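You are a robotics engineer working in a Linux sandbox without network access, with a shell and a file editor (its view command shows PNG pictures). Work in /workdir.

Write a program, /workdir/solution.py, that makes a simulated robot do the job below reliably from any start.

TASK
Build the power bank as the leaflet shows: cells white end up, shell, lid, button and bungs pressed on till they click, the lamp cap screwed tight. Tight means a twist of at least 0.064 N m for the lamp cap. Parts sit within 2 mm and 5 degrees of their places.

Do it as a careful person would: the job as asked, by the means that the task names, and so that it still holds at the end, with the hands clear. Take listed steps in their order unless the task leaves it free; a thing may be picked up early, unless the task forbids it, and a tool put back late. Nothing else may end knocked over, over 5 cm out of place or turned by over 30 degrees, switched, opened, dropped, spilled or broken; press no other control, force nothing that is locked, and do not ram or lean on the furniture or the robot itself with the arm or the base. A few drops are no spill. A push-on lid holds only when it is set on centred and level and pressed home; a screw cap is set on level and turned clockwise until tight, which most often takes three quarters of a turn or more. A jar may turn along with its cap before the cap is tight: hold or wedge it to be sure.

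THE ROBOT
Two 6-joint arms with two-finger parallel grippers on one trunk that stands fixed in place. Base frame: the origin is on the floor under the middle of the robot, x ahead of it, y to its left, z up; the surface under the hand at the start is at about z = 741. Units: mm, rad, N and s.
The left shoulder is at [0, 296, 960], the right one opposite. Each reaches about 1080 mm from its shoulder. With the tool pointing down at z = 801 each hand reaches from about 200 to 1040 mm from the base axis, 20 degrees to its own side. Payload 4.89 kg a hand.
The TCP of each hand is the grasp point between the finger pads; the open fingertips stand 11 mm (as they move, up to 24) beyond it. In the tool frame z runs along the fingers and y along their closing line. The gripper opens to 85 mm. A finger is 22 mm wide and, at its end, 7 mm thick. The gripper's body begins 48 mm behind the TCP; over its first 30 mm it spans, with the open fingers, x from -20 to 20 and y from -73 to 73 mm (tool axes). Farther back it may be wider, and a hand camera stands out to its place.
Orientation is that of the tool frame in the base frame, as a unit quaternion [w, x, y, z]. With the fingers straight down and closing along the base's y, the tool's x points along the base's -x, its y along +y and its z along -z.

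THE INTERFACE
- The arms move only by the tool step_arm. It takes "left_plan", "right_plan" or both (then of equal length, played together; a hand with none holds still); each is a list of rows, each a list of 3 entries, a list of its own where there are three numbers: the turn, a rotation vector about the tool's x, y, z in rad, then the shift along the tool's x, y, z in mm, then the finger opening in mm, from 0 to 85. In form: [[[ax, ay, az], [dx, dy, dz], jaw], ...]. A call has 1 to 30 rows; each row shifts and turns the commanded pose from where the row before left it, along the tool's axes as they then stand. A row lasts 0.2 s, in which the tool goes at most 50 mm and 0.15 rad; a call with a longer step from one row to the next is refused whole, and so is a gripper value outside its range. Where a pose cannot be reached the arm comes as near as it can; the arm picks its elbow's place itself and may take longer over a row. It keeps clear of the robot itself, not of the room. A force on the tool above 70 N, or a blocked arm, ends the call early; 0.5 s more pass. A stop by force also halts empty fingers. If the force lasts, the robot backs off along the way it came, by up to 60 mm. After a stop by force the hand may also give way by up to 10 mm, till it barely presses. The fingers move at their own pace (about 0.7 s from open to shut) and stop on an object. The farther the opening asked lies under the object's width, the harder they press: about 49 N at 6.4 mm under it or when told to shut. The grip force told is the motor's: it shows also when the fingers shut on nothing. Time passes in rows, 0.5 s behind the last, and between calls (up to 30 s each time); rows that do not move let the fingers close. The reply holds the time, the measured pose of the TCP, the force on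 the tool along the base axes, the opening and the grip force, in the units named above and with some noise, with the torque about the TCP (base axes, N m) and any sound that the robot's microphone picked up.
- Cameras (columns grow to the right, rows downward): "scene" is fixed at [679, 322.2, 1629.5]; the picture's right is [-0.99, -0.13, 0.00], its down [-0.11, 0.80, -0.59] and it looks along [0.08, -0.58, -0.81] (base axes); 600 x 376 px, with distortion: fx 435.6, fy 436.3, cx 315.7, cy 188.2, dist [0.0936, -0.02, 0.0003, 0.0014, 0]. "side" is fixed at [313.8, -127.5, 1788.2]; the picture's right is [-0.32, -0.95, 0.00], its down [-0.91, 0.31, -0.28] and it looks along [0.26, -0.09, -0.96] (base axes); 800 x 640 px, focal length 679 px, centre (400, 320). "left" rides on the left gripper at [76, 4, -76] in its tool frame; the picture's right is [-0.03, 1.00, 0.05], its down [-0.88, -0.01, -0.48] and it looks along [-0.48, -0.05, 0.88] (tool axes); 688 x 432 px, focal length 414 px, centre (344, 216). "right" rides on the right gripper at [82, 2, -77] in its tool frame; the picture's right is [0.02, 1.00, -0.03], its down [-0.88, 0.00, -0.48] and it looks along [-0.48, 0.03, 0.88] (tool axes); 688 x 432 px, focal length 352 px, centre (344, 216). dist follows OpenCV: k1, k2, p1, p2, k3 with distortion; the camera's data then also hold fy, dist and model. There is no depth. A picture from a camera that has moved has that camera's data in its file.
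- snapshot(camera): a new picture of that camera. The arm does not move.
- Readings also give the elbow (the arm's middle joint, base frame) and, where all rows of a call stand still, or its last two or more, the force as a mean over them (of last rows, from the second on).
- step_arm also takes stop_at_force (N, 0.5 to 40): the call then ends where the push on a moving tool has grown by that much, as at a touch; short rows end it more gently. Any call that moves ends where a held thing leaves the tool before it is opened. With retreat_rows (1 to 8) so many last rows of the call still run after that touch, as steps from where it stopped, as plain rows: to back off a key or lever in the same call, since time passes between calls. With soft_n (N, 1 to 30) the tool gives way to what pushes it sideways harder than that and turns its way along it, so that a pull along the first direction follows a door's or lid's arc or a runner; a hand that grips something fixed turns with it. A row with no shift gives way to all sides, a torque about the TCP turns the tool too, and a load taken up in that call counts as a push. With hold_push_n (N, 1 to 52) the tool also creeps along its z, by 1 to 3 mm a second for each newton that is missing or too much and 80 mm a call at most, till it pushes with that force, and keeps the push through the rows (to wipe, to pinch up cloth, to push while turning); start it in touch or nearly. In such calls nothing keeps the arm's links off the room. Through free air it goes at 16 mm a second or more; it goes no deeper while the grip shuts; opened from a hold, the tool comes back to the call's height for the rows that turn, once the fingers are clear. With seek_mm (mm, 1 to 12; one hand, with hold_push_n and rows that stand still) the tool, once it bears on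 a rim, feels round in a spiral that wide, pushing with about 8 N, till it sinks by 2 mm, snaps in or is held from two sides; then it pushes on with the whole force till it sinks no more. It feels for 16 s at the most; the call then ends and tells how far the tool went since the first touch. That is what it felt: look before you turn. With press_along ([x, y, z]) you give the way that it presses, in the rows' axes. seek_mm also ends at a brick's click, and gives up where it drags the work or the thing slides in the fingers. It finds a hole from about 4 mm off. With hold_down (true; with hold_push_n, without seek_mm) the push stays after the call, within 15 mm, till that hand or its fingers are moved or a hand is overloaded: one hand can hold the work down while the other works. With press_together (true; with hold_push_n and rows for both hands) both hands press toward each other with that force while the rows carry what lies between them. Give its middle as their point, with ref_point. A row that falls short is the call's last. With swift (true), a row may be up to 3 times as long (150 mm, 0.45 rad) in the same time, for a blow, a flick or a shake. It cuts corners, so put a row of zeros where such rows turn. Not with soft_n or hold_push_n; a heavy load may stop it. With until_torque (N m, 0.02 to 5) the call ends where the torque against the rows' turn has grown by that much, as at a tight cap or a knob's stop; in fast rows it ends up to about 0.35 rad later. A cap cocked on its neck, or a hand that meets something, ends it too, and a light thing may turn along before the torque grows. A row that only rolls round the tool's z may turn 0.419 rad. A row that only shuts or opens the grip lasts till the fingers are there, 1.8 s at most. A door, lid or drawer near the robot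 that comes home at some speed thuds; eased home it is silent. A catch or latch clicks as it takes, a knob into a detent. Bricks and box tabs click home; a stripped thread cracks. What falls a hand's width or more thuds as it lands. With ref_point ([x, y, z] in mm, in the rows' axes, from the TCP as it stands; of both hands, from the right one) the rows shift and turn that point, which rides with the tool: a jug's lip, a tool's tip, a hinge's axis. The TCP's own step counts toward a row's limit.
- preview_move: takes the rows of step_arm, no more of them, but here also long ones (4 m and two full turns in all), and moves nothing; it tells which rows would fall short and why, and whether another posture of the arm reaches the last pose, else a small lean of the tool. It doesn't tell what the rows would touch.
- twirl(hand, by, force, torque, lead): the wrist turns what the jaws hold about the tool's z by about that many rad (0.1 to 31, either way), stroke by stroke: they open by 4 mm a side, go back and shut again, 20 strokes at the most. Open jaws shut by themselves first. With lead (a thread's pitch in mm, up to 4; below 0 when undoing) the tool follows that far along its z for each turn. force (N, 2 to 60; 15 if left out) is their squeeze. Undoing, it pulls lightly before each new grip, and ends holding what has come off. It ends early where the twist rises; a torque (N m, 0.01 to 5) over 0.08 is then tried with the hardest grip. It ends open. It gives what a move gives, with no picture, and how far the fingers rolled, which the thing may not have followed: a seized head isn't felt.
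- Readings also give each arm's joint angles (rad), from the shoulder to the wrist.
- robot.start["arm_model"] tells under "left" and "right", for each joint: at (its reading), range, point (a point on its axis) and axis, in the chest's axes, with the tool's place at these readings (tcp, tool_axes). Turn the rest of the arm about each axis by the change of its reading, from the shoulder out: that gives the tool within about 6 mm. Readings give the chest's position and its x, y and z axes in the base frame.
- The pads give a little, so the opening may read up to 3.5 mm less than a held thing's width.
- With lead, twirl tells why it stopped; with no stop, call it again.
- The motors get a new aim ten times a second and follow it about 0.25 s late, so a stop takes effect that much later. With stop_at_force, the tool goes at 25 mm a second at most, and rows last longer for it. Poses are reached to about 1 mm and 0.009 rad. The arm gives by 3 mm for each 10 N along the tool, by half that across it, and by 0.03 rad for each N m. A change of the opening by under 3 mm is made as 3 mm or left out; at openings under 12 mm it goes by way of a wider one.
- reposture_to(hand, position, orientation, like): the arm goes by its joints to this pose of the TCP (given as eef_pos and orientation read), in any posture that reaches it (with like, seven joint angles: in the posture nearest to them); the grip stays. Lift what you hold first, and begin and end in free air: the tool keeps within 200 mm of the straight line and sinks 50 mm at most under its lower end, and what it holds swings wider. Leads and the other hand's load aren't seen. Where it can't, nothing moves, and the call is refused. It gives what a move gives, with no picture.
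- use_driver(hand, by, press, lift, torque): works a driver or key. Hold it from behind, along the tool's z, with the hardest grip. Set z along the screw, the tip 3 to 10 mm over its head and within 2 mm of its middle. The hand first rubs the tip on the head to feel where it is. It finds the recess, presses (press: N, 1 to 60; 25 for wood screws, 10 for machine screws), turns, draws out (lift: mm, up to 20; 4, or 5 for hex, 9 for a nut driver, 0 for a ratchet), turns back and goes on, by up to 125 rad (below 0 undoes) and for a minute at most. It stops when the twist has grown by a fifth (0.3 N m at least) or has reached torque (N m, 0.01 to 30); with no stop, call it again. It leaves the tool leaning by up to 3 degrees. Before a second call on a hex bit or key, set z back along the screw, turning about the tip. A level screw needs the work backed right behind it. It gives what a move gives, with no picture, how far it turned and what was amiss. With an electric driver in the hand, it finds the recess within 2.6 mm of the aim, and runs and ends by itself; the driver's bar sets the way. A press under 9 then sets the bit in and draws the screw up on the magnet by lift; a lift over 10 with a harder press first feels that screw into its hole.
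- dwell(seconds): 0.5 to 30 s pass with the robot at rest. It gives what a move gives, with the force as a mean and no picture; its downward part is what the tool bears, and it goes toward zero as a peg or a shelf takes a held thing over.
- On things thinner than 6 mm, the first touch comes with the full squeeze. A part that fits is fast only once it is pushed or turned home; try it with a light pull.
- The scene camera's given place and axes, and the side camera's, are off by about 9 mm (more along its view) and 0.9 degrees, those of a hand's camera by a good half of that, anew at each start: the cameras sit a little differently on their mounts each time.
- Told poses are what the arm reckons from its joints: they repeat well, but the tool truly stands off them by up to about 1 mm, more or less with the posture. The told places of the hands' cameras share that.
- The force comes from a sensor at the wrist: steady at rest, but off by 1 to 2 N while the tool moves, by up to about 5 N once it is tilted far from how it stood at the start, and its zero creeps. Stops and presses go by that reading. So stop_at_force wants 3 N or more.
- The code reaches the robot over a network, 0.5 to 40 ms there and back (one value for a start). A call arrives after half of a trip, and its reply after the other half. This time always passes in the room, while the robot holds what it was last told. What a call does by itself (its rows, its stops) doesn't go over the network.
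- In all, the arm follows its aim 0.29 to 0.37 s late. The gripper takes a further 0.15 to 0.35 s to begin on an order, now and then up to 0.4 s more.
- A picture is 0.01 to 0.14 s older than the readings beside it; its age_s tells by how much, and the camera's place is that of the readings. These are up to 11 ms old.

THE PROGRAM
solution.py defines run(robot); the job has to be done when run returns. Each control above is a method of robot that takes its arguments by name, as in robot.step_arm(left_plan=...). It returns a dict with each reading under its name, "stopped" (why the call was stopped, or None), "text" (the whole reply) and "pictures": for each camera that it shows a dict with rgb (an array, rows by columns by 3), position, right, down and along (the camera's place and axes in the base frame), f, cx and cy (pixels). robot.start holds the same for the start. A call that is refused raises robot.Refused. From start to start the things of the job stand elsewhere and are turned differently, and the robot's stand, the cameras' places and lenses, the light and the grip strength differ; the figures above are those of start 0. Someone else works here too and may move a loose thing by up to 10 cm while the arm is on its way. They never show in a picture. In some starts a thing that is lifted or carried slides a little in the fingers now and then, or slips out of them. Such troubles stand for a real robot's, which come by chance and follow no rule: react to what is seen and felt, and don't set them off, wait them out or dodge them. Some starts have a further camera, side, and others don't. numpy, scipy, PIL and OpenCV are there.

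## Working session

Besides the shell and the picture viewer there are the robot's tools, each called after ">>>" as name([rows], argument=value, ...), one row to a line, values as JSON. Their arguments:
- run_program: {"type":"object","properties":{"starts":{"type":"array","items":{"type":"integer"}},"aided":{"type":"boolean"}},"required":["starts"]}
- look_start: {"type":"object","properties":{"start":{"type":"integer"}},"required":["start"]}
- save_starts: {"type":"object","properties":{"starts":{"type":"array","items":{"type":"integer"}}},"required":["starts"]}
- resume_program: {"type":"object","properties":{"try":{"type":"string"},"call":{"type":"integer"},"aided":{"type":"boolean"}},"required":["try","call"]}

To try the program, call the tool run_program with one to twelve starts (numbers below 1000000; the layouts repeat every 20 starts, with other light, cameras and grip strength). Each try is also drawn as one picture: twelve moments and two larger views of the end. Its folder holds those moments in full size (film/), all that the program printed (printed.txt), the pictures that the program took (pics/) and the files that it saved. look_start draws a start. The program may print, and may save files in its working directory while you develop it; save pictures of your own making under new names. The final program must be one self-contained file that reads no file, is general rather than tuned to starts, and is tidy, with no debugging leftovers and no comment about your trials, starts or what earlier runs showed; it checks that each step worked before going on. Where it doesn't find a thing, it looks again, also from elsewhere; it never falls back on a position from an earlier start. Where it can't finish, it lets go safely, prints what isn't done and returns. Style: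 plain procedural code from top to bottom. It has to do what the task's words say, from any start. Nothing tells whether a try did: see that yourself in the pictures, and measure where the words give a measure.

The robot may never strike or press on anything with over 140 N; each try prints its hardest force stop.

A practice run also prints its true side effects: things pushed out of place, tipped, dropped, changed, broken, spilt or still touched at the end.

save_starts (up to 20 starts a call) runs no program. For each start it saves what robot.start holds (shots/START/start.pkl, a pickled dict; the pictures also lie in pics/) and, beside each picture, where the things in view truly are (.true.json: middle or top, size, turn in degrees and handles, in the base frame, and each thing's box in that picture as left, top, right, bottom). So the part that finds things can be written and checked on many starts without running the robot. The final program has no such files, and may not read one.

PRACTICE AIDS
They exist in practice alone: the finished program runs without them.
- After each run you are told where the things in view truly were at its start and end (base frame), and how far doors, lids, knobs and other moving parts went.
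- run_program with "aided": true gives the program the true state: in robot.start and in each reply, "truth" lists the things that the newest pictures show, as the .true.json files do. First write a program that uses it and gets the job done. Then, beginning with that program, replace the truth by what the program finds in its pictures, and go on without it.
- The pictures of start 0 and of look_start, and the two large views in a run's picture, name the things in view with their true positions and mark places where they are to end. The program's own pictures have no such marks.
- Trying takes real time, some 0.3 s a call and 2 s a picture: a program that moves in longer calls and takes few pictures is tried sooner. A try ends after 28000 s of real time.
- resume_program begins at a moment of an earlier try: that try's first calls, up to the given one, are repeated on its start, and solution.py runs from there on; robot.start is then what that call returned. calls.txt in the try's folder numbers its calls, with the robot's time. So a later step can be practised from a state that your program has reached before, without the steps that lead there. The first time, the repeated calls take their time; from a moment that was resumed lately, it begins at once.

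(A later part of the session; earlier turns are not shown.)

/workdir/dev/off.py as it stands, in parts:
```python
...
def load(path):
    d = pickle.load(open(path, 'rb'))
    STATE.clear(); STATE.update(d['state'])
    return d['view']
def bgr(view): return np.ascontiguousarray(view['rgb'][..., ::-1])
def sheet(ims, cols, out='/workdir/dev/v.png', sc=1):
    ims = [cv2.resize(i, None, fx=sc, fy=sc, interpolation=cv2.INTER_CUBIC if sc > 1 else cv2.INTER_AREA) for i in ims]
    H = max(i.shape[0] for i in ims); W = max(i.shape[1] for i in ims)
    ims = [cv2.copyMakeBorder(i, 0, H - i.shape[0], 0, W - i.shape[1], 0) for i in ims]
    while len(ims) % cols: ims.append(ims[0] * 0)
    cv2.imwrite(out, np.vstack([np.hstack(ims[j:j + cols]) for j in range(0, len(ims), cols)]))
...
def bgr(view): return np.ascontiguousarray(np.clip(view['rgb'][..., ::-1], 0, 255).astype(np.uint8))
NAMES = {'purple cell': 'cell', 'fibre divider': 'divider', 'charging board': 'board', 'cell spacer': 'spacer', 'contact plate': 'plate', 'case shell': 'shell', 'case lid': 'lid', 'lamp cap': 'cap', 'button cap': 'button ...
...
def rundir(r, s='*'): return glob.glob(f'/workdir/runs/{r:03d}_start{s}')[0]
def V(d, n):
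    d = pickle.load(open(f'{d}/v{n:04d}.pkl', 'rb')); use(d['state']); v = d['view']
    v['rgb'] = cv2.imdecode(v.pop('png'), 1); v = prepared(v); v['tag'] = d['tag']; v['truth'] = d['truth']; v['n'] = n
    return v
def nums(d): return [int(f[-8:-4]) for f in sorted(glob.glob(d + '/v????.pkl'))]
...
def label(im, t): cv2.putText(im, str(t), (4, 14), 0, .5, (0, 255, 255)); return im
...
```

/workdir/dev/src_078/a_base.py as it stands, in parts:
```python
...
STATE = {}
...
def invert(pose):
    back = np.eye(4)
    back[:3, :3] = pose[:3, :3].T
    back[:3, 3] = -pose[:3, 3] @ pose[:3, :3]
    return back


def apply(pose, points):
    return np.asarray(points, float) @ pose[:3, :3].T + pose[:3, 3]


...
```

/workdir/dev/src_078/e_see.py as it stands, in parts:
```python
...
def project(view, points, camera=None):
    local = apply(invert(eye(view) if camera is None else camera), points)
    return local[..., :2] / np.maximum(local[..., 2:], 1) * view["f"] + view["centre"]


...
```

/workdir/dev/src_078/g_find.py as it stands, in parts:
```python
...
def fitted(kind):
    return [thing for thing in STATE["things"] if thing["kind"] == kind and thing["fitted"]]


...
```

```bash
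cd /workdir && ls shots | head -30; ls shots/0 shots/0/pics 2>/dev/null; f=$(ls shots/*/pics/*side*.true.json shots/*/*side*.true.json 2>/dev/null | head -1); echo $f; python3 -c "
import json,sys
d=json.load(open('$f'))
for t in (d if isinstance(d,list) else d.get('things',d)): print(t)
" | cut -c1-400 | head -30
```

```text
0
1
10
11
12
13
14
15
16
17
18
19
2
20
21
248
280
284
285
3
4
41
5
6
7
8
9
shots/0:
pics
start.pkl

shots/0/pics:
000_left.json
000_left.png
000_left.true.json
000_right.json
000_right.png
000_right.true.json
000_scene.json
000_scene.png
000_scene.true.json
000_side.json
000_side.png
000_side.true.json
shots/0/pics/000_side.true.json
{'name': 'purple cell', 'centre': [566.0, 39.0, 771.0], 'size': [17.0, 17.0, 60.0], 'yaw': -180.0, 'tilt': 0, 'foot_top_z': [741.0, 802.0], 'box': [234, 378, 253, 396]}
{'name': 'purple cell', 'centre': [801.0, 46.0, 771.0], 'size': [17.0, 17.0, 60.0], 'yaw': -39.0, 'tilt': 0, 'foot_top_z': [741.0, 802.0], 'box': [190, 240, 211, 263]}
{'name': 'purple cell', 'centre': [592.0, -69.0, 775.0], 'size': [17.0, 17.0, 60.0], 'yaw': 75.0, 'tilt': 0, 'foot_top_z': [745.0, 805.0], 'box': [298, 338, 314, 357]}
{'name': 'purple cell', 'centre': [772.0, -110.0, 771.0], 'size': [17.0, 17.0, 60.0], 'yaw': 72.0, 'tilt': 0, 'foot_top_z': [741.0, 802.0], 'box': [291, 226, 306, 250]}
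{'name': 'purple cell', 'centre': [585.0, -105.0, 775.0], 'size': [17.0, 17.0, 60.0], 'yaw': 30.0, 'tilt': 0, 'foot_top_z': [745.0, 805.0], 'box': [323, 335, 338, 354]}
{'name': 'purple cell', 'centre': [623.0, -113.0, 775.0], 'size': [17.0, 17.0, 60.0], 'yaw': -60.0, 'tilt': 0, 'foot_top_z': [745.0, 805.0], 'box': [320, 310, 335, 330]}
{'name': 'purple cell', 'centre': [677.0, -109.0, 771.0], 'size': [17.0, 17.0, 60.0], 'yaw': 151.0, 'tilt': 0, 'foot_top_z': [741.0, 802.0], 'box': [308, 280, 323, 302]}
{'name': 'purple cell', 'centre': [713.0, -169.0, 771.0], 'size': [17.0, 17.0, 60.0], 'yaw': 116.0, 'tilt': 0, 'foot_top_z': [741.0, 802.0], 'box': [338, 248, 352, 271]}
{'name': 'fibre divider', 'centre': [855.0, -117.0, 774.0], 'size': [1.0, 39.0, 57.0], 'yaw': -82.0, 'tilt': 2, 'foot_top_z': [745.0, 802.0], 'box': [280, 175, 296, 208]}
{'name': 'charging board', 'centre': [860.0, -157.0, 779.0], 'size': [7.0, 39.0, 68.0], 'yaw': -82.0, 'tilt': 2, 'foot_top_z': [745.0, 813.0], 'box': [301, 162, 318, 197]}
{'name': 'cell spacer', 'centre': [939.0, 24.0, 749.0], 'size': [93.0, 45.0, 15.0], 'yaw': -150.0, 'tilt': 0, 'foot_top_z': [741.0, 756.0], 'box': [169, 156, 226, 208]}
{'name': 'contact plate', 'centre': [805.0, -255.0, 757.0], 'size': [85.0, 37.0, 9.0], 'yaw': -111.0, 'tilt': 0, 'foot_top_z': [752.0, 761.0], 'box': [352, 189, 404, 210]}
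{'name': 'case shell', 'centre': [773.0, -500.0, 767.0], 'size': [130.0, 51.0, 74.0], 'yaw': -93.0, 'tilt': 90, 'foot_top_z': [741.0, 792.0], 'box': [477, 133, 570, 205]}
{'name': 'case lid', 'centre': [671.0, -510.0, 749.0], 'size': [130.0, 51.0, 16.0], 'yaw': -80.0, 'tilt': 0, 'foot_top_z': [741.0, 757.0], 'box': [508, 194, 591, 255]}
{'name': 'lamp cap', 'centre': [674.0, -616.0, 748.0], 'size': [26.0, 26.0, 14.0], 'yaw': -78.0, 'tilt': 0, 'foot_top_z': [741.0, 755.0], 'box': [598, 196, 615, 213]}
{'name': 'button cap', 'centre': [666.0, -659.0, 746.0], 'size': [14.0, 14.0, 9.0], 'yaw': -118.0, 'tilt': 0, 'foot_top_z': [741.0, 751.0], 'box': [627, 197, 637, 206]}
```

```bash
cd /workdir/dev && cat off.py && cat hook.py && cat mkresume.py && cat build.sh && cat t1.py && cat zt.py
```

```text
import glob, pickle, sys, os, time
exec(''.join(open(f).read() for f in sorted(glob.glob('/workdir/dev/src/*.py'))))
np.set_printoptions(precision=2, suppress=True, linewidth=160)
def load(path):
    d = pickle.load(open(path, 'rb'))
    STATE.clear(); STATE.update(d['state'])
    return d['view']
def bgr(view): return np.ascontiguousarray(view['rgb'][..., ::-1])
def sheet(ims, cols, out='/workdir/dev/v.png', sc=1):
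    ims = [cv2.resize(i, None, fx=sc, fy=sc, interpolation=cv2.INTER_CUBIC if sc > 1 else cv2.INTER_AREA) for i in ims]
    H = max(i.shape[0] for i in ims); W = max(i.shape[1] for i in ims)
    ims = [cv2.copyMakeBorder(i, 0, H - i.shape[0], 0, W - i.shape[1], 0) for i in ims]
    while len(ims) % cols: ims.append(ims[0] * 0)
    cv2.imwrite(out, np.vstack([np.hstack(ims[j:j + cols]) for j in range(0, len(ims), cols)]))
TRUTH = pickle.load(open('/workdir/dev/truth.pkl', 'rb'))
def folder(s): return glob.glob(f'/workdir/runs/0[01][901]_start{s}')[-1]
def views(s, tag=None):
    out = []
    for f in sorted(glob.glob(folder(s) + '/v*.pkl')):
        d = pickle.load(open(f, 'rb'))
        t = d['state'].get('tag') or 'calib'
        if tag is None or t == tag:
            out.append((t, d['view'], d['state']))
    return out
def use(state): STATE.clear(); STATE.update(state)
def views(s, tag=None):
    out = []; white = {}
    for f in sorted(glob.glob(folder(s) + '/v*.pkl')):
        d = pickle.load(open(f, 'rb'))
        t = d['state'].get('tag') or 'calib'
        h = d['view']['hand']
        if h not in white or tag is None or t == tag or (not isinstance(tag, str) and t in tag):
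            use(d['state'])
            if h in white: STATE[h]['white'] = white[h]
            v = prepared(d['view']); white[h] = STATE[h]['white']
            if tag is None or t == tag or (not isinstance(tag, str) and t in tag):
                out.append((t, v, d['state']))
    return out
def bgr(view): return np.ascontiguousarray(np.clip(view['rgb'][..., ::-1], 0, 255).astype(np.uint8))
NAMES = {'purple cell': 'cell', 'fibre divider': 'divider', 'charging board': 'board', 'cell spacer': 'spacer', 'contact plate': 'plate', 'case shell': 'shell', 'case lid': 'lid', 'lamp cap': 'cap', 'button cap': 'button'}
def tpose(t):
    c = t['centre']; return upright([c[0], c[1], t['foot_top_z'][0]], np.radians(t['yaw']))
def draw(im, view, loops, pose, col=(0, 0, 255), k=1, o=(0, 0)):
    for pts, n, l in outline_samples(view, eye(view), pose, STATE['scale'], loops):
        for p in (project(view, apply(pose, pts * STATE['scale'])) - o + .5) * k - .5:
            cv2.circle(im, (int(p[0] * 8), int(p[1] * 8)), 8, col, -1, cv2.LINE_AA, 3)
def crop(view, loops, pose, r, n=340):
    c = apply(pose, np.vstack([l['points'] for l in loops]).mean(0) * STATE['scale']); x, y = project(view, c); k = n / 2 / r
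    M = np.array([[k, 0, -(x - r - .5) * k - .5], [0, k, -(y - r - .5) * k - .5]])
    im = cv2.warpAffine(bgr(view), M, (n, n), flags=cv2.INTER_CUBIC); draw(im, view, loops, pose, k=k, o=(x - r, y - r)); return im
def rundir(r, s='*'): return glob.glob(f'/workdir/runs/{r:03d}_start{s}')[0]
def V(d, n):
    d = pickle.load(open(f'{d}/v{n:04d}.pkl', 'rb')); use(d['state']); v = d['view']
    v['rgb'] = cv2.imdecode(v.pop('png'), 1); v = prepared(v); v['tag'] = d['tag']; v['truth'] = d['truth']; v['n'] = n
    return v
def nums(d): return [int(f[-8:-4]) for f in sorted(glob.glob(d + '/v????.pkl'))]
def six(pose): return np.r_[pose[:3, 3], np.degrees(rotation_vector(pose))].round(1)
def note(*a): print(" ", *[round(float(x), 2) if isinstance(x, (float, np.floating)) else x for x in a])
def label(im, t): cv2.putText(im, str(t), (4, 14), 0, .5, (0, 255, 255)); return im
def noted(n,v): return v
def mark(*a): pass
def patch_state():
    if "bench" in STATE: STATE.setdefault("next leaflet", (STATE["bench"] @ EASEL, (-1100, 0, -150), (-490, 330, 0)))
    for k, v in dict(knocks=0, snags=[], astray={}, surveys=1).items(): STATE.setdefault(k, v)
    STATE["right"].setdefault("reckoning", np.eye(4))
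    if STATE["left"].get("calibrated"): STATE["left"].setdefault("reckoning", np.eye(4))
    for h in OTHER: STATE[h].setdefault("shy", 0); STATE[h].setdefault("trail", [])
    for t in STATE.get("things",[]): t.setdefault("askew", False); t.setdefault("fetched", False)
    for h in OTHER:
        if STATE[h].get("load"): STATE[h]["load"].setdefault("taken", STATE[h]["load"]["grip"])
    _f = [t for t in STATE.get("things", []) if t.get("fitted") and t["kind"] != "holder"]
    if not any("step" in t for t in _f):
        for t, st in zip(sorted(_f, key=lambda t: [s["kind"] for s in STEPS].index(t["kind"])), STEPS): t["step"] = st
def use(state): STATE.clear(); STATE.update(state); patch_state()
def P(d, n, jaw=85.0, hand='right'):
    import json
    j = json.load(open(f'{d}/pics/{n:03d}_{hand}.json')); rgb = cv2.imread(f'{d}/pics/{n:03d}_{hand}.png')[..., ::-1]
    return prepared({"hand": hand, "rgb": rgb, "told": camera_pose(j), "f": j["f"], "centre": np.array([j["cx"] - .5, j["cy"] - .5]), "jaw": jaw, "n": n})


import pickle as _pickle, time as _time
np.set_printoptions(precision=2, suppress=True, linewidth=160)
_C = {"call": 0, "truth": None}
class _Spy:
    def __init__(self, robot):
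        self._robot, self.start, self.Refused = robot, robot.start, robot.Refused
    def __getattr__(self, name):
        def call(**k):
            r = getattr(self._robot, name)(**k)
            _C["call"] += 1
            _C["truth"] = r.get("truth")
            if name == "snapshot":
                _C["raw"] = r["pictures"][k["camera"]]["rgb"]
            else:
                with open("log.txt", "a") as f:
                    h = "left" if "left_plan" in k or k.get("hand") == "left" else "right"
                    extra = [l for l in r["text"].split("\n") if not l.startswith(("time_s", "left_", "right_", "chest")) and "joints allow" not in l]
                    print(_C["call"], name[:5], h[0], {a: b for a, b in k.items() if "plan" not in a} or "", r["time_s"], r[h + "_eef_pos"], "F", r[h + "_force"], "M", r[h + "_moment"], "o", r[h + "_opening"], r[h + "_grasp_force"], " | ".join(extra), file=f)
            return r
        return call
def _state():
    state = {k: v for k, v in STATE.items() if k not in ("robot", "reply")}
    state["reply"] = {k: v for k, v in STATE["reply"].items() if k not in ("pictures", "arm_model")}
    for h in ("left", "right"):
        if state[h]["load"]:
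            state[h] = {**state[h], "load": {k: v for k, v in state[h]["load"].items() if k != "view"}}
    return state
_snap = snap
def snap(hand):
    view = _snap(hand)
    raw = {k: view[k] for k in ("hand", "told", "f", "centre", "jaw")}
    raw["png"] = cv2.imencode(".png", _C["raw"])[1]
    import inspect as _i
    tag = "/".join(f.function for f in _i.stack(0)[1:4])
    _pickle.dump({"view": raw, "state": _state(), "truth": _C["truth"], "tag": tag}, open("v%04d.pkl" % _C["call"], "wb"))
    return view
def mark(name=""):
    _pickle.dump(_state(), open("s%04d.pkl" % _C["call"], "wb"))
def note(*a):
    with open("notes.txt", "a") as f:
        print(_C["call"], *[round(float(x), 2) if isinstance(x, (float, np.floating)) else x for x in a], file=f)
def noted(name, value):
    note(name, value); return value
def six(pose):
    return np.r_[pose[:3, 3], np.degrees(rotation_vector(pose))].round(1)
def patch_state():
    if "bench" in STATE: STATE.setdefault("next leaflet", (STATE["bench"] @ EASEL, (-1100, 0, -150), (-490, 330, 0)))
    for k, v in dict(knocks=0, snags=[], astray={}, surveys=1).items(): STATE.setdefault(k, v)
    STATE["right"].setdefault("reckoning", np.eye(4))
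    if STATE["left"].get("calibrated"): STATE["left"].setdefault("reckoning", np.eye(4))
    for h in OTHER: STATE[h].setdefault("shy", 0); STATE[h].setdefault("trail", [])
    for t in STATE["things"]: t.setdefault("askew", False); t.setdefault("fetched", False)
    for h in OTHER:
        if STATE[h].get("load"): STATE[h]["load"].setdefault("taken", STATE[h]["load"]["grip"])
    _f = [t for t in STATE.get("things", []) if t.get("fitted") and t["kind"] != "holder"]
    if not any("step" in t for t in _f):
        for t, st in zip(sorted(_f, key=lambda t: [s["kind"] for s in STEPS].index(t["kind"])), STEPS): t["step"] = st
def build():
    try:
        for _ in range(globals().get("_STEPS", 99)):
            if not steps_left() or not persist(fit_next): break
    except (Trouble, Stuck) as trouble:
        print(trouble)
    for hand in OTHER:
        retire(hand)
    print("left:", len(steps_left()))
_run = run
def run(robot):
    spy = _Spy(robot)
    if "_RESUME" in globals():
        _C["call"] = _RESUME[0]
        STATE.update(_pickle.loads(_RESUME[1]), robot=spy)
        if "right_eef_pos" in robot.start:
            STATE["reply"] = robot.start
        patch_state()
        return globals().get("resumed", build)()
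    return _run(spy)
import sys,glob
d=glob.glob(f'/workdir/runs/{int(sys.argv[1]):03d}_start'+(sys.argv[3] if len(sys.argv)>3 else '*'))[0]; n=int(sys.argv[2])
open('/workdir/dev/resume.py','w').write('\n_RESUME = (%d, %r)\n'%(n,open(f'{d}/s{n:04d}.pkl','rb').read()))
#!/bin/bash
# build.sh [extra files...] : solution.py = src/*.py + extras
cd /workdir/dev; cat src/*.py "$@" > ../solution.py; python3 -m py_compile ../solution.py && rm -rf ../__pycache__
def force(hand): return np.array(STATE["reply"][hand + "_force"])

def trial(kind, x, y, z, above, below, n=6, press=0, release=True):
    H, s = STATE["things"][0]["pose"], STATE["scale"]
    goal = H @ shift(x * s, y * s, z * s)
    for _ in range(3):
        thing = loose(kind)[0]
        way = plan(thing, [(goal, 0)])
        if way and (way["cost"] < 6 or kind in ("board", "divider")): break
        fetch(thing)
    hand = way["hand"]
    pick_up(thing, way)
    goal = way["goal"]
    travel(hand, holding_at(hand, shift(0, 0, above + 40) @ goal))
    look_in_hand(hand)
    put = holding_at(hand, goal)
    settle(hand, shift(0, 0, above) @ put, 10)
    note("hover miss", six(invert(shift(0, 0, above) @ put) @ told(hand)))
    snap(hand)
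    st = glide(hand, shift(0, 0, -below) @ put, 1, stop_at_force=n)
    note("down", st, six(invert(put) @ told(hand)), "z", z + (told(hand) - put)[2, 3] / s, force(hand))
    snap(hand)
    mark("down " + kind)
    if not release: return hand
    goal = let_go(hand)
    views = close_looks(hand, backed(put, LOOK_BACK), 85)
    pose, share, _, _ = fit(views, PARTS[kind]["loops"], goal, goal, [3, 3, 3, .05, .05, .05])
    note("placed", share, six(invert(H) @ pose) / [s, s, s, 1, 1, 1])
    STATE["things"].append({"kind": kind, "pose": goal, "fitted": True})
    mark(kind)

def run(robot): pass

def push(hand, forces=(15, 25, 35, 45, 52)):
    H, s = STATE["things"][0]["pose"], STATE["scale"]
    for n in forces:
        follow(hand, [STATE[hand]["aim"]] * 6, hold_push_n=n)
        resync(hand)
        note("push", n, six(invert(H) @ told(hand) @ STATE[hand]["load"]["grip"]) / [s, s, s, 1, 1, 1], force(hand), {k: v for k, v in STATE["reply"].items() if not k.startswith(("left", "right", "chest", "pic", "text"))})
        if STATE["reply"].get("heard"): break

def finish(hand):
    H, s = STATE["things"][0]["pose"], STATE["scale"]
    kind = STATE[hand]["load"]["kind"]; put = told(hand)
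    snap(hand)
    goal = let_go(hand)
    views = close_looks(hand, backed(put, LOOK_BACK + 30), 85)
    pose, share, _, _ = fit(views, PARTS[kind]["loops"], goal, goal, [3, 3, 3, .05, .05, .05])
    note("placed", share, six(invert(H) @ pose) / [s, s, s, 1, 1, 1])
    STATE["things"].append({"kind": kind, "pose": goal, "fitted": True})
    mark(kind)

def resumed():
    hand = "right"
    H, s = STATE["things"][0]["pose"], STATE["scale"]
    at = told(hand)
    finish(hand)
    for y in (-12, 12):
        hand = trial("bung", 56, y, 81.5, 7, 4, n=4, release=False)
        push(hand, (6, 10, 15, 25, 35)); finish(hand)
    travel(hand, backed(at, 30), 45); settle(hand, at, 5)
    for q in (.1, .13, .16, .2, .25, .3, .4, .5, .7):
        STATE["reply"] = STATE["robot"].twirl(hand=hand, by=3.0, force=20, torque=q, lead=1.0)
        resync(hand)
        note("turn", q, {k: v for k, v in STATE["reply"].items() if not k.startswith(("left", "right", "chest", "pic", "text"))})
        if STATE["reply"].get("heard"): break
# zt.py run start r name:n,n,n ... crops centred on the truth
exec(open('/workdir/dev/w.py').read())
d=rundir(int(sys.argv[1]),sys.argv[2]); ims=[]
for a in sys.argv[4:]:
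    k,ns=a.split(':')
    for n in ns.split(','):
        v=V(d,int(n)); t=[t for t in v['truth'] if NAMES.get(t['name'])==k]
        t=max(t,key=lambda t:t.get('tilt',0)); x,y=project(v,np.array(t['centre']))
        r=0.62*max(max(t['size']),40)*v['f']/length(eye(v)[:3,3]-t['centre']); q=160/r
        ims.append(label(cv2.warpAffine(bgr(v),np.array([[q,0,-(x-r)*q],[0,q,-(y-r)*q]]),(320,320),flags=cv2.INTER_CUBIC),f"{n} {t.get('tilt')}"))
sheet(ims,int(sys.argv[3]))
```

```bash
cd /workdir/dev && cat src/d_move.py && cat src/e_see.py
```

```text
# ---------------------------------------------------------------- moving

def told(hand):
    return told_pose(STATE["reply"], hand)


def told_load(hand):
    return told(hand) @ STATE[hand]["load"]["grip"]


def opening(hand):
    return STATE["reply"][hand + "_opening"]


def grips(hand, hold):
    """Whether the fingers press on something of about this hold's width."""
    width = hold["width"] * STATE["scale"]
    return opening(hand) > max(width - 10, width / 2) and STATE["reply"][hand + "_grasp_force"] > 3.5


def listen(reply):
    STATE["sounds"] += re.findall("snap|click|pop", str(reply.get("heard")))
    return reply


def resync(hand):
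    """Takes the pose that the arm was stopped at as the one it is told to keep."""
    arm, pose = STATE[hand], told(hand)
    if length(rotation_vector(invert(pose) @ arm["aim"])) < 0.012:
        pose[:3, :3] = arm["aim"][:3, :3]
    arm.update(aim=pose, sent=pose, trim=np.eye(4))


def command(side, control, **arguments):
    try:
        STATE["reply"] = listen(getattr(STATE["robot"], control)(**arguments))
    except STATE["robot"].Refused as refusal:
        resync(side)
        raise Trouble(f"the {side} arm refused a move: {refusal}") from None


def lose(kind, pose, why):
    """Gives up this go, and notes that the part has to be looked for, starting from this pose."""
    STATE["astray"][kind] = pose
    raise Trouble(f"the {kind} {why}")


def follow(hand, poses, jaw=None, **options):
    """Plays the poses as rows. Tells whether a stop ended them."""
    arm = STATE[hand]
    if jaw is not None:
        arm["jaw"] = float(np.clip(jaw, 0, 85))
    for first in range(0, len(poses), 30):
        rows = []
        for pose in poses[first:first + 30]:
            move = invert(arm["sent"]) @ pose @ arm["trim"]
            rows.append([rotation_vector(move).tolist(), move[:3, 3].tolist(), arm["jaw"]])
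            arm.update(aim=pose, sent=pose @ arm["trim"])
        command(hand, "step_arm", **{hand + "_plan": rows}, **options)
        stopped = bool(STATE["reply"]["stopped"])
        if stopped or "hold_push_n" in options:
            resync(hand)
        if arm["load"] and not grips(hand, arm["load"]["hold"]):
            load, arm["load"] = arm["load"], None
            lose(load["kind"], told(hand) @ load["grip"], "slipped out of the fingers")
        if stopped:
            return True
    return False


def line(hand, start, end, stride=45.0):
    """Poses on the straight way between two, turning so that the wrist stays within its range."""
    rolls = roll_of(hand, start), roll_of(hand, end)
    count = max(1, int(np.ceil(length(end[:3, 3] - start[:3, 3]) / stride)))
    for _ in range(8):
        poses = []
        for t in np.arange(1, count) / count:
            between = (1 - t) * start + t * end
            poses.append(rolled_pose(hand, between[:3, 3], unit(between[:3, 2]), (1 - t) * rolls[0] + t * rolls[1]))
        poses.append(end)
        steepest = max(length(rotation_vector(invert(a) @ b)) for a, b in zip([start] + poses, poses))
        if steepest < 0.14:
            break
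        count = min(200, int(count * steepest / 0.135) + 1)
    return poses


def glide(hand, goal, stride=45.0, jaw=None, **options):
    return follow(hand, line(hand, STATE[hand]["aim"], goal, stride), jaw, **options)


def settle(hand, goal):
    """Goes gently to a pose and makes up for what the arm misses it by, also in the moves that follow.
    Tells whether it touched something."""
    arm = STATE[hand]
    point = arm["load"]["grip"][:3, 3] if arm["load"] else np.zeros(3)
    stopped = glide(hand, goal, 5, stop_at_force=8)
    for _ in range(7):
        miss = apply(goal, point) - apply(told(hand), point)
        if stopped or length(miss[:2]) < 0.33 and abs(miss[2]) < 0.8:
            break
        arm["trim"] = invert(goal) @ shift(*0.7 * miss) @ goal @ arm["trim"]
        stopped = follow(hand, [goal])
    return stopped


def set_jaw(hand, jaw):
    follow(hand, [STATE[hand]["aim"]], jaw)


def load_balls(hand):
    load = STATE[hand]["load"]
    return None if load is None else moved_balls(load["grip"], load["balls"])


def raised(pose, jaw, load=None):
    """The pose lifted till the empty hand passes over everything, or a load over what stands near."""
    balls = moved_balls(pose, hand_balls(jaw) if load is None else np.vstack([hand_balls(jaw), load]))
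    floor = np.full(len(balls), STATE["table"] + (TRANSIT if load is None else CARRY))
    for thing in [] if load is None else STATE["things"]:
        hull, middle = hull_of(thing["kind"], thing["pose"]), middle_of(thing["kind"], thing["pose"])
        apart = length(balls[:, :2] - middle[:2]) - balls[:, 3] - length((hull - middle)[:, :2]).max()
        floor = np.maximum(floor, hull[:, 2].max() + 30 - 1.5 * np.maximum(apart - 25, 0))
    return shift(0, 0, max(0, (floor + balls[:, 3] - balls[:, 2]).max())) @ pose


def route(hand, goal, jaw):
    """A way up, across and down that keeps clear of the room: straight, by a detour or back the way the hand came."""
    start, trail, load = STATE[hand]["aim"], STATE[hand]["trail"], load_balls(hand)
    first, last = raised(start, jaw, load), raised(goal, jaw, load)
    stride, sag = (45, 0) if load is None else (25, 200)
    ends = [(pose[:3, 2], roll_of(hand, pose)) for pose in (first, last)]
    level = np.array([0, 0, -1.0]), (ends[0][1] + ends[1][1]) / 2
    hubs = [[]]
    if "bench" in STATE:
        for way in (90, 180):
            forward = shift(*-way * STATE["bench"][:3, 1])
            hubs += [[forward @ first], [forward @ last], [forward @ first, forward @ last]]
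        for point in apply(STATE["bench"], DETOURS):
            for turns in ([level], [ends[0], level, ends[1]]):
                hubs.append([rolled_pose(hand, point, *turn) for turn in turns])
    least = min(2.0, room_gap(hand, first, jaw, load), room_gap(hand, last, jaw, load)) - 2
    for hub in hubs + [trail[:count] for count in range(1, len(trail) + 1)]:
        stops = [first] + hub + [last]
        across = [pose for a, b in zip(stops, stops[1:]) for pose in line(hand, a, b, stride)]
        across = [raised(shift(0, 0, -sag) @ pose, jaw, load) for pose in across]
        if all(room_gap(hand, pose, jaw, load) >= least for pose in across):
            STATE[hand]["trail"] = (stops[-2::-1] + trail)[:20]
            stops = [start, first, first] + across + [last, goal, goal]
            return [pose for a, b in zip(stops, stops[1:]) for pose in line(hand, a, b, stride + 1)]
    STATE[hand]["shy"] += 12
    raise Trouble(f"no free way for the {hand} hand")


def travel(hand, goal, jaw=None):
    """Takes the hand over the things to a pose in free air."""
    STATE[hand]["trim"] = np.eye(4)
    for _ in range(2):
        if follow(hand, route(hand, goal, STATE[hand]["jaw"] if jaw is None else jaw), jaw):
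            STATE["knocks"] += 1
            raise (Trouble if STATE["knocks"] < 2 else Stuck)(f"the {hand} arm met something on its way")
        miss = invert(goal) @ told(hand)
        if length(miss[:3, 3]) < 3 and length(rotation_vector(miss)) < 0.025:
            return
        resync(hand)
    STATE[hand]["shy"] += 6
    raise Trouble(f"the {hand} hand did not get to its place")


def park(hand):
    side = 1 if hand == "left" else -1
    point = np.array([370, 450 if hand == "left" else -170, 1230.0])
    if length(STATE[hand]["aim"][:3, 3] - point) > 20:
        travel(hand, rolled_pose(hand, point, np.array([0, 0, -1.0]), side * -0.2), 85)
    note_parked(hand)


def take_turn(hand):
    """Gets the other arm out of this one's way."""
    park(OTHER[hand])


# ---------------------------------------------------------------- pictures

CHANNELS = {"grey": (.33, .34, .33), "purple": (.5, -1, .5), "warm": (.7, .3, -1), "lemon": (-.6, 1.3, -.7),
            "red": (1, -.7, -.3), "teal": (-1.1, .8, .3), "green": (-.9, 1.5, -.6)}
PAINTS = {"purple": (245, 295, .3), "red": (-25, 24, .4), "orange": (0, 40, .4), "yellow": (39, 66, .5),
          "green": (85, 170, .17), "teal": (150, 204, .38)}       # least and greatest hue, least saturation


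def camera_pose(picture):
    pose = shift(*picture["position"])
    pose[:3, :3] = Rotation.from_matrix(np.array([picture["right"], picture["down"], picture["along"]]).T).as_matrix()
    return pose


def snap(hand):
    picture = listen(STATE["robot"].snapshot(camera=hand))["pictures"][hand]
    return prepared({"hand": hand, "rgb": picture["rgb"], "told": camera_pose(picture), "f": picture["f"],
                     "centre": np.array([picture["cx"] - .5, picture["cy"] - .5]), "jaw": opening(hand)})


def prepared(view):
    """Masks the hand's own fingers and takes out the colour cast."""
    white, tool = STATE[view["hand"]]["white"], tool_at(view)
    tip, half = tip_depth(view["jaw"]), view["jaw"] / 2
    free = np.zeros(view["rgb"].shape[:2], np.uint8)
    free[2:-2, 2:-2] = 1
    for side in (-1, 1):
        pad = box(23.5, 9, tip - 40, tip, 0, side * (half + 3.9))
        link = np.vstack([box(20, 12, tip - 9, tip - 6, 0, side * (half + 8)),
                          box(26, 24, tip - 50, tip - 38, 0, side * (half + 11))])
        knuckle = np.vstack([box(34, 22, tip - 52, tip - 42, 0, side * (half + 11)),
                             box(40, 60, -66, -50, 0, side * 45)])
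        for body in (pad, link, knuckle):
            paint(view, apply(tool, body), free, 0)
    return {**view, "rgb": view["rgb"] * np.float32(white.mean() / white), "free": free}


def eye(view):
    return view["told"] @ STATE[view["hand"]]["error"]


def tool_at(view):
    return view["told"] @ invert(STATE[view["hand"]]["mount"])


def project(view, points, camera=None):
    local = apply(invert(eye(view) if camera is None else camera), points)
    return local[..., :2] / np.maximum(local[..., 2:], 1) * view["f"] + view["centre"]


def on_level(view, pixels, z):
    flat = (np.asarray(pixels, float) - view["centre"]) / view["f"]
    camera = eye(view)
    way = np.concatenate([flat, np.ones(flat.shape[:-1] + (1,))], -1) @ camera[:3, :3].T
    return camera[:3, 3] + way * (z - camera[2, 3]) / np.minimum(way[..., 2:], -0.05)


def sample(image, pixels, how=cv2.INTER_LINEAR):
    grid = np.asarray(pixels, np.float32)
    flat = grid.reshape(-1, 1, 2) if grid.ndim < 3 else grid
    values = [cv2.remap(image, rows, None, how) for rows in np.array_split(flat, 1 + len(flat) // 30000)]
    return np.concatenate(values).reshape(grid.shape[:-1] + image.shape[2:])


def shows(view, points):
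    """Which of the points lie in the picture and clear of the fingers."""
    return sample(view["free"], project(view, points), cv2.INTER_NEAREST) > 0


def channel(view, name):
    if name not in view:
        view[name] = cv2.GaussianBlur(view["rgb"] @ np.float32(CHANNELS[name]), (0, 0), 0.7)
    return view[name]


def silhouette(view, points):
    return cv2.convexHull(np.clip(project(view, points), -5000, 5000).astype(np.float32))


def paint(view, points, mask=None, value=1):
    """Fills the outline of a convex body in a mask."""
    mask = np.zeros(view["rgb"].shape[:2], np.uint8) if mask is None else mask
    return cv2.fillConvexPoly(mask, np.round(silhouette(view, points) * 8).astype(np.int32), value, shift=3)


def painted(view, colour):
    """The mask of the pixels that have this colour."""
    if "paints" not in view:
        hue, saturation, value = cv2.split(cv2.cvtColor(cv2.GaussianBlur(view["rgb"], (0, 0), 0.7), cv2.COLOR_RGB2HSV))
        masks = {name: ((hue - low) % 360 < high - low) & (saturation > least) & (saturation * value > 9)
                 for name, (low, high, least) in PAINTS.items()}
        masks["green"] &= value < 0.8 * np.median(value)
        masks["black"] = (value < 0.55 * np.median(value)) & (saturation * value < 14)
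        view["paints"] = {name: mask & (view["free"] > 0) for name, mask in masks.items()}
    return view["paints"][colour]


def spots(view, z, radius, sign):
    """The places on a level where bright (sign 1) or dark (sign -1) round spots show, the clearest first."""
    corner = on_level(view, view["centre"], z) - [450, 450, 0]
    square = rectangle(100, 100, 0, 450, 450)
    warp = cv2.getPerspectiveTransform(np.float32(project(view, corner + square)), np.float32(square[:, :2]))
    image = cv2.warpPerspective(np.log(channel(view, "grey") + 25), warp, (900, 900), borderMode=cv2.BORDER_REPLICATE)
    disc = np.float32(np.clip(radius + 0.5 - np.hypot(*np.mgrid[-24:25, -24:25]), 0, 1))
    kernel = disc - cv2.GaussianBlur(disc, (0, 0), 2.2)
    strength = cv2.filter2D(image, -1, sign * kernel / kernel[kernel > 0].sum())
    strength *= cv2.warpPerspective(view["free"], warp, (900, 900))
    rows, columns = np.nonzero((strength >= cv2.dilate(strength, np.ones((15, 15)))) & (strength > 0.06))
    return corner + np.stack([columns, rows, 0 * rows], 1)[np.argsort(-strength[rows, columns])[:120]]


def grids(points, sizes):
    """The places (pose, scale, count) where points form the two rows of four of the cells, best first."""
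    flat = points[:, 0] + 1j * points[:, 1]
    model = np.array([complex(x, y) for x, y in CELL_GRID])
    apart = np.abs(flat[:, None] - flat)
    found = []
    for i, j in zip(*np.nonzero((apart > 75 * sizes[0]) & (apart < 75 * sizes[1]))):
        miss = np.abs((flat[i] + (model - model[0]) * (flat[j] - flat[i]) / 75)[:, None] - flat)
        hit = miss.min(1) < 3.5
        if hit.sum() >= 6:
            turn, middle = np.polyfit(model[hit], flat[miss.argmin(1)[hit]], 1)
            found.append((upright([middle.real, middle.imag, points[0, 2]], np.angle(turn)), abs(turn),
                          hit.sum() - miss.min(1)[hit].mean() / 4))
    return sorted(found, key=lambda item: -item[2])


def outline_samples(view, camera, pose, size, loops):
    """Points on a part's outlines with their outward directions in the picture, loop by loop."""
    source = apply(invert(pose), camera[:3, 3]) / size
    for loop in loops:
        corners = loop["points"]
        if loop["facing"] and loop["facing"] * (source - corners[0])[loop["axis"]] < 0.15 * length(source):
            continue
        pixels = project(view, apply(pose, corners * size), camera).astype(np.float32)
        order = cv2.convexHull(pixels, returnPoints=False).ravel()
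        points, normals = [], []
        for i, j in zip(order, np.roll(order, -1)):
            span = length(corners[j] - corners[i])
            trim = min(loop.get("round", 0) / span, 0.4)
            count = int(np.clip(max(span / 2.5, length(pixels[j] - pixels[i]) / 5), 1, 24))
            t = trim + (1 - 2 * trim) * (np.arange(count)[:, None] + .5) / count
            points += list(corners[i] * (1 - t) + corners[j] * t)
            normals += [unit((pixels[j] - pixels[i])[::-1] * [1, -1])] * count
        points, normals = np.array(points), np.array(normals)
        seen = sample(view["free"], project(view, apply(pose, points * size), camera), cv2.INTER_NEAREST) > 0
        seen &= points[:, 2] < loop["upto"]
        if "well" in loop:
            depth, radius = loop["well"]
            mouth = points + (source - points) * depth / (source[2] - points[:, 2:])
            seen &= length((mouth - corners.mean(0))[:, :2]) < radius
        if seen.any():
            yield points[seen], normals[seen], loop


def signed(fall, sign):
    return sign * fall if sign else np.abs(fall)


def edge_points(image, pixels, normals, sign, reach):
    """The steepest fall (sign 1), rise (sign -1) or either (sign 0) of the image along each outward normal."""
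    steps = np.arange(-reach - 1, reach + 1.01, 0.25)
    profile = sample(image, pixels[:, None] + steps[:, None] * normals[:, None], cv2.INTER_CUBIC)
    slope = signed(profile[:, :-4] - profile[:, 4:], sign)
    best = np.clip(slope.argmax(1), 1, slope.shape[1] - 2)
    before, peak, after = (slope[np.arange(len(best)), best + k] for k in (-1, 0, 1))
    offset = steps[best + 2] + 0.125 * np.clip((before - after) / np.minimum(before - 2 * peak + after, -1e-6), -2, 2)
    return pixels + offset[:, None] * normals, (np.abs(offset) < reach) & (peak > 3.5)


def fit(views, loops, pose, axes, spread, reaches=(6, 3, 2)):
    """Moves a part till its outlines lie on the pictures' edges.

    spread gives the uncertainty of the shift and the turn in the frame axes, then,
    if wanted, of the scale and of the camera's shift and turn; 0 holds a value fixed.
    Returns the pose, the share of the outline that was met, the scale and the camera's error.
    """
    spread = np.r_[spread, np.zeros(13 - len(spread))]

    def unpack(free):
        x = np.zeros(13)
        x[spread > 0] = free * spread[spread > 0]
        return (axes @ shift(*x[:3]) @ spin(*x[3:6]) @ invert(axes) @ pose, STATE["scale"] * (1 + x[6]),
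                shift(*x[7:10]) @ spin(*x[10:]))

    def misses(free):
        place, size, off = unpack(free)
        return np.concatenate([((project(view, apply(place, points * size), camera @ off) - edges) * normals).sum(1)
                               for view, camera, points, edges, normals in matches])

    free = np.zeros((spread > 0).sum())
    for reach in reaches:
        place, size, off = unpack(free)
        matches, total = [], 0
        for view in views:
            camera, found = eye(view) @ off, []
            for points, normals, loop in outline_samples(view, camera, place, size, loops):
                pixels = project(view, apply(place, points * size), camera)
                edges, good = edge_points(channel(view, loop["channel"]), pixels, normals, loop["sign"], reach)
                found.append((points[good], edges[good], normals[good]))
                total += len(points)
            if found:
                matches.append((view, eye(view), *map(np.concatenate, zip(*found))))
        if sum(len(match[2]) for match in matches) < max(8, total / 5):
            return pose, 0.0, STATE["scale"], np.eye(4)
        soft = max(0.5, reach / 4)
        free = least_squares(lambda x: np.r_[soft * np.arcsinh(misses(x) / soft), 0.6 * x], free,
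                             loss="soft_l1", f_scale=2 * soft, max_nfev=12, xtol=1e-3).x
    place, size, off = unpack(free)
    return place, (np.abs(misses(free)) < 1).sum() / total, size, off


def edge_scores(views, loops, poses):
    """How well the outlines meet the pictures' edges, for an array of poses that look much alike."""
    scores = np.zeros(len(poses))
    for view in views:
        for points, normals, loop in outline_samples(view, eye(view), poses[len(poses) // 2], STATE["scale"], loops):
            pixels = project(view, np.einsum("pij,nj->pni", poses[:, :3, :3], points * STATE["scale"])
                             + poses[:, None, :3, 3])
            image = channel(view, loop["channel"])
            fall = signed(sample(image, pixels - 2 * normals) - sample(image, pixels + 2 * normals), loop["sign"])
            scores += (np.clip(fall, -10, 25) * sample(view["free"], pixels, cv2.INTER_NEAREST)).sum(1)
    return scores


def best_of(views, loops, poses):
    return poses[edge_scores(views, loops, np.array(poses)).argmax()]
```

```bash
cd /workdir/dev && cat > g38.py <<'E'
exec(open('/workdir/dev/w.py').read())
ims=[]
for r,s in ((63,227),(63,228),(63,231),(63,233),(58,208),(58,214),(60,217),(60,221)):
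    d=rundir(r,s)
    got=[]
    for n in nums(d)[-40:]:
        p=pickle.load(open(f'{d}/v{n:04d}.pkl','rb'))
        nf=sum(t['fitted'] for t in p['state']['things'])-1
        if nf==15 and 'inspect' in p['tag']: got.append(n)
    for n in got[-2:]:
        v=V(d,n); H=fitted('holder')[0]['pose']; sc=STATE['scale']
        b=[t for t in v['truth'] if NAMES.get(t['name'])=='board']
        x,y=project(v,apply(H,np.array([56,0,85.5])*sc)); rr=60; q=160/rr
        txt=f"{s} {n} "+(f"{b[0]['tilt']}d {apply(invert(H),b[0]['centre'])[0]-56*sc:.1f}" if b else '')
        ims.append(label(cv2.warpAffine(np.uint8(255*(bgr(v)/255)**.6),np.array([[q,0,-(x-rr)*q],[0,q,-(y-rr)*q]]),(320,320),flags=cv2.INTER_CUBIC),txt))
sheet(ims,4)
E
python3 g38.py
```

```text
(no output)
```

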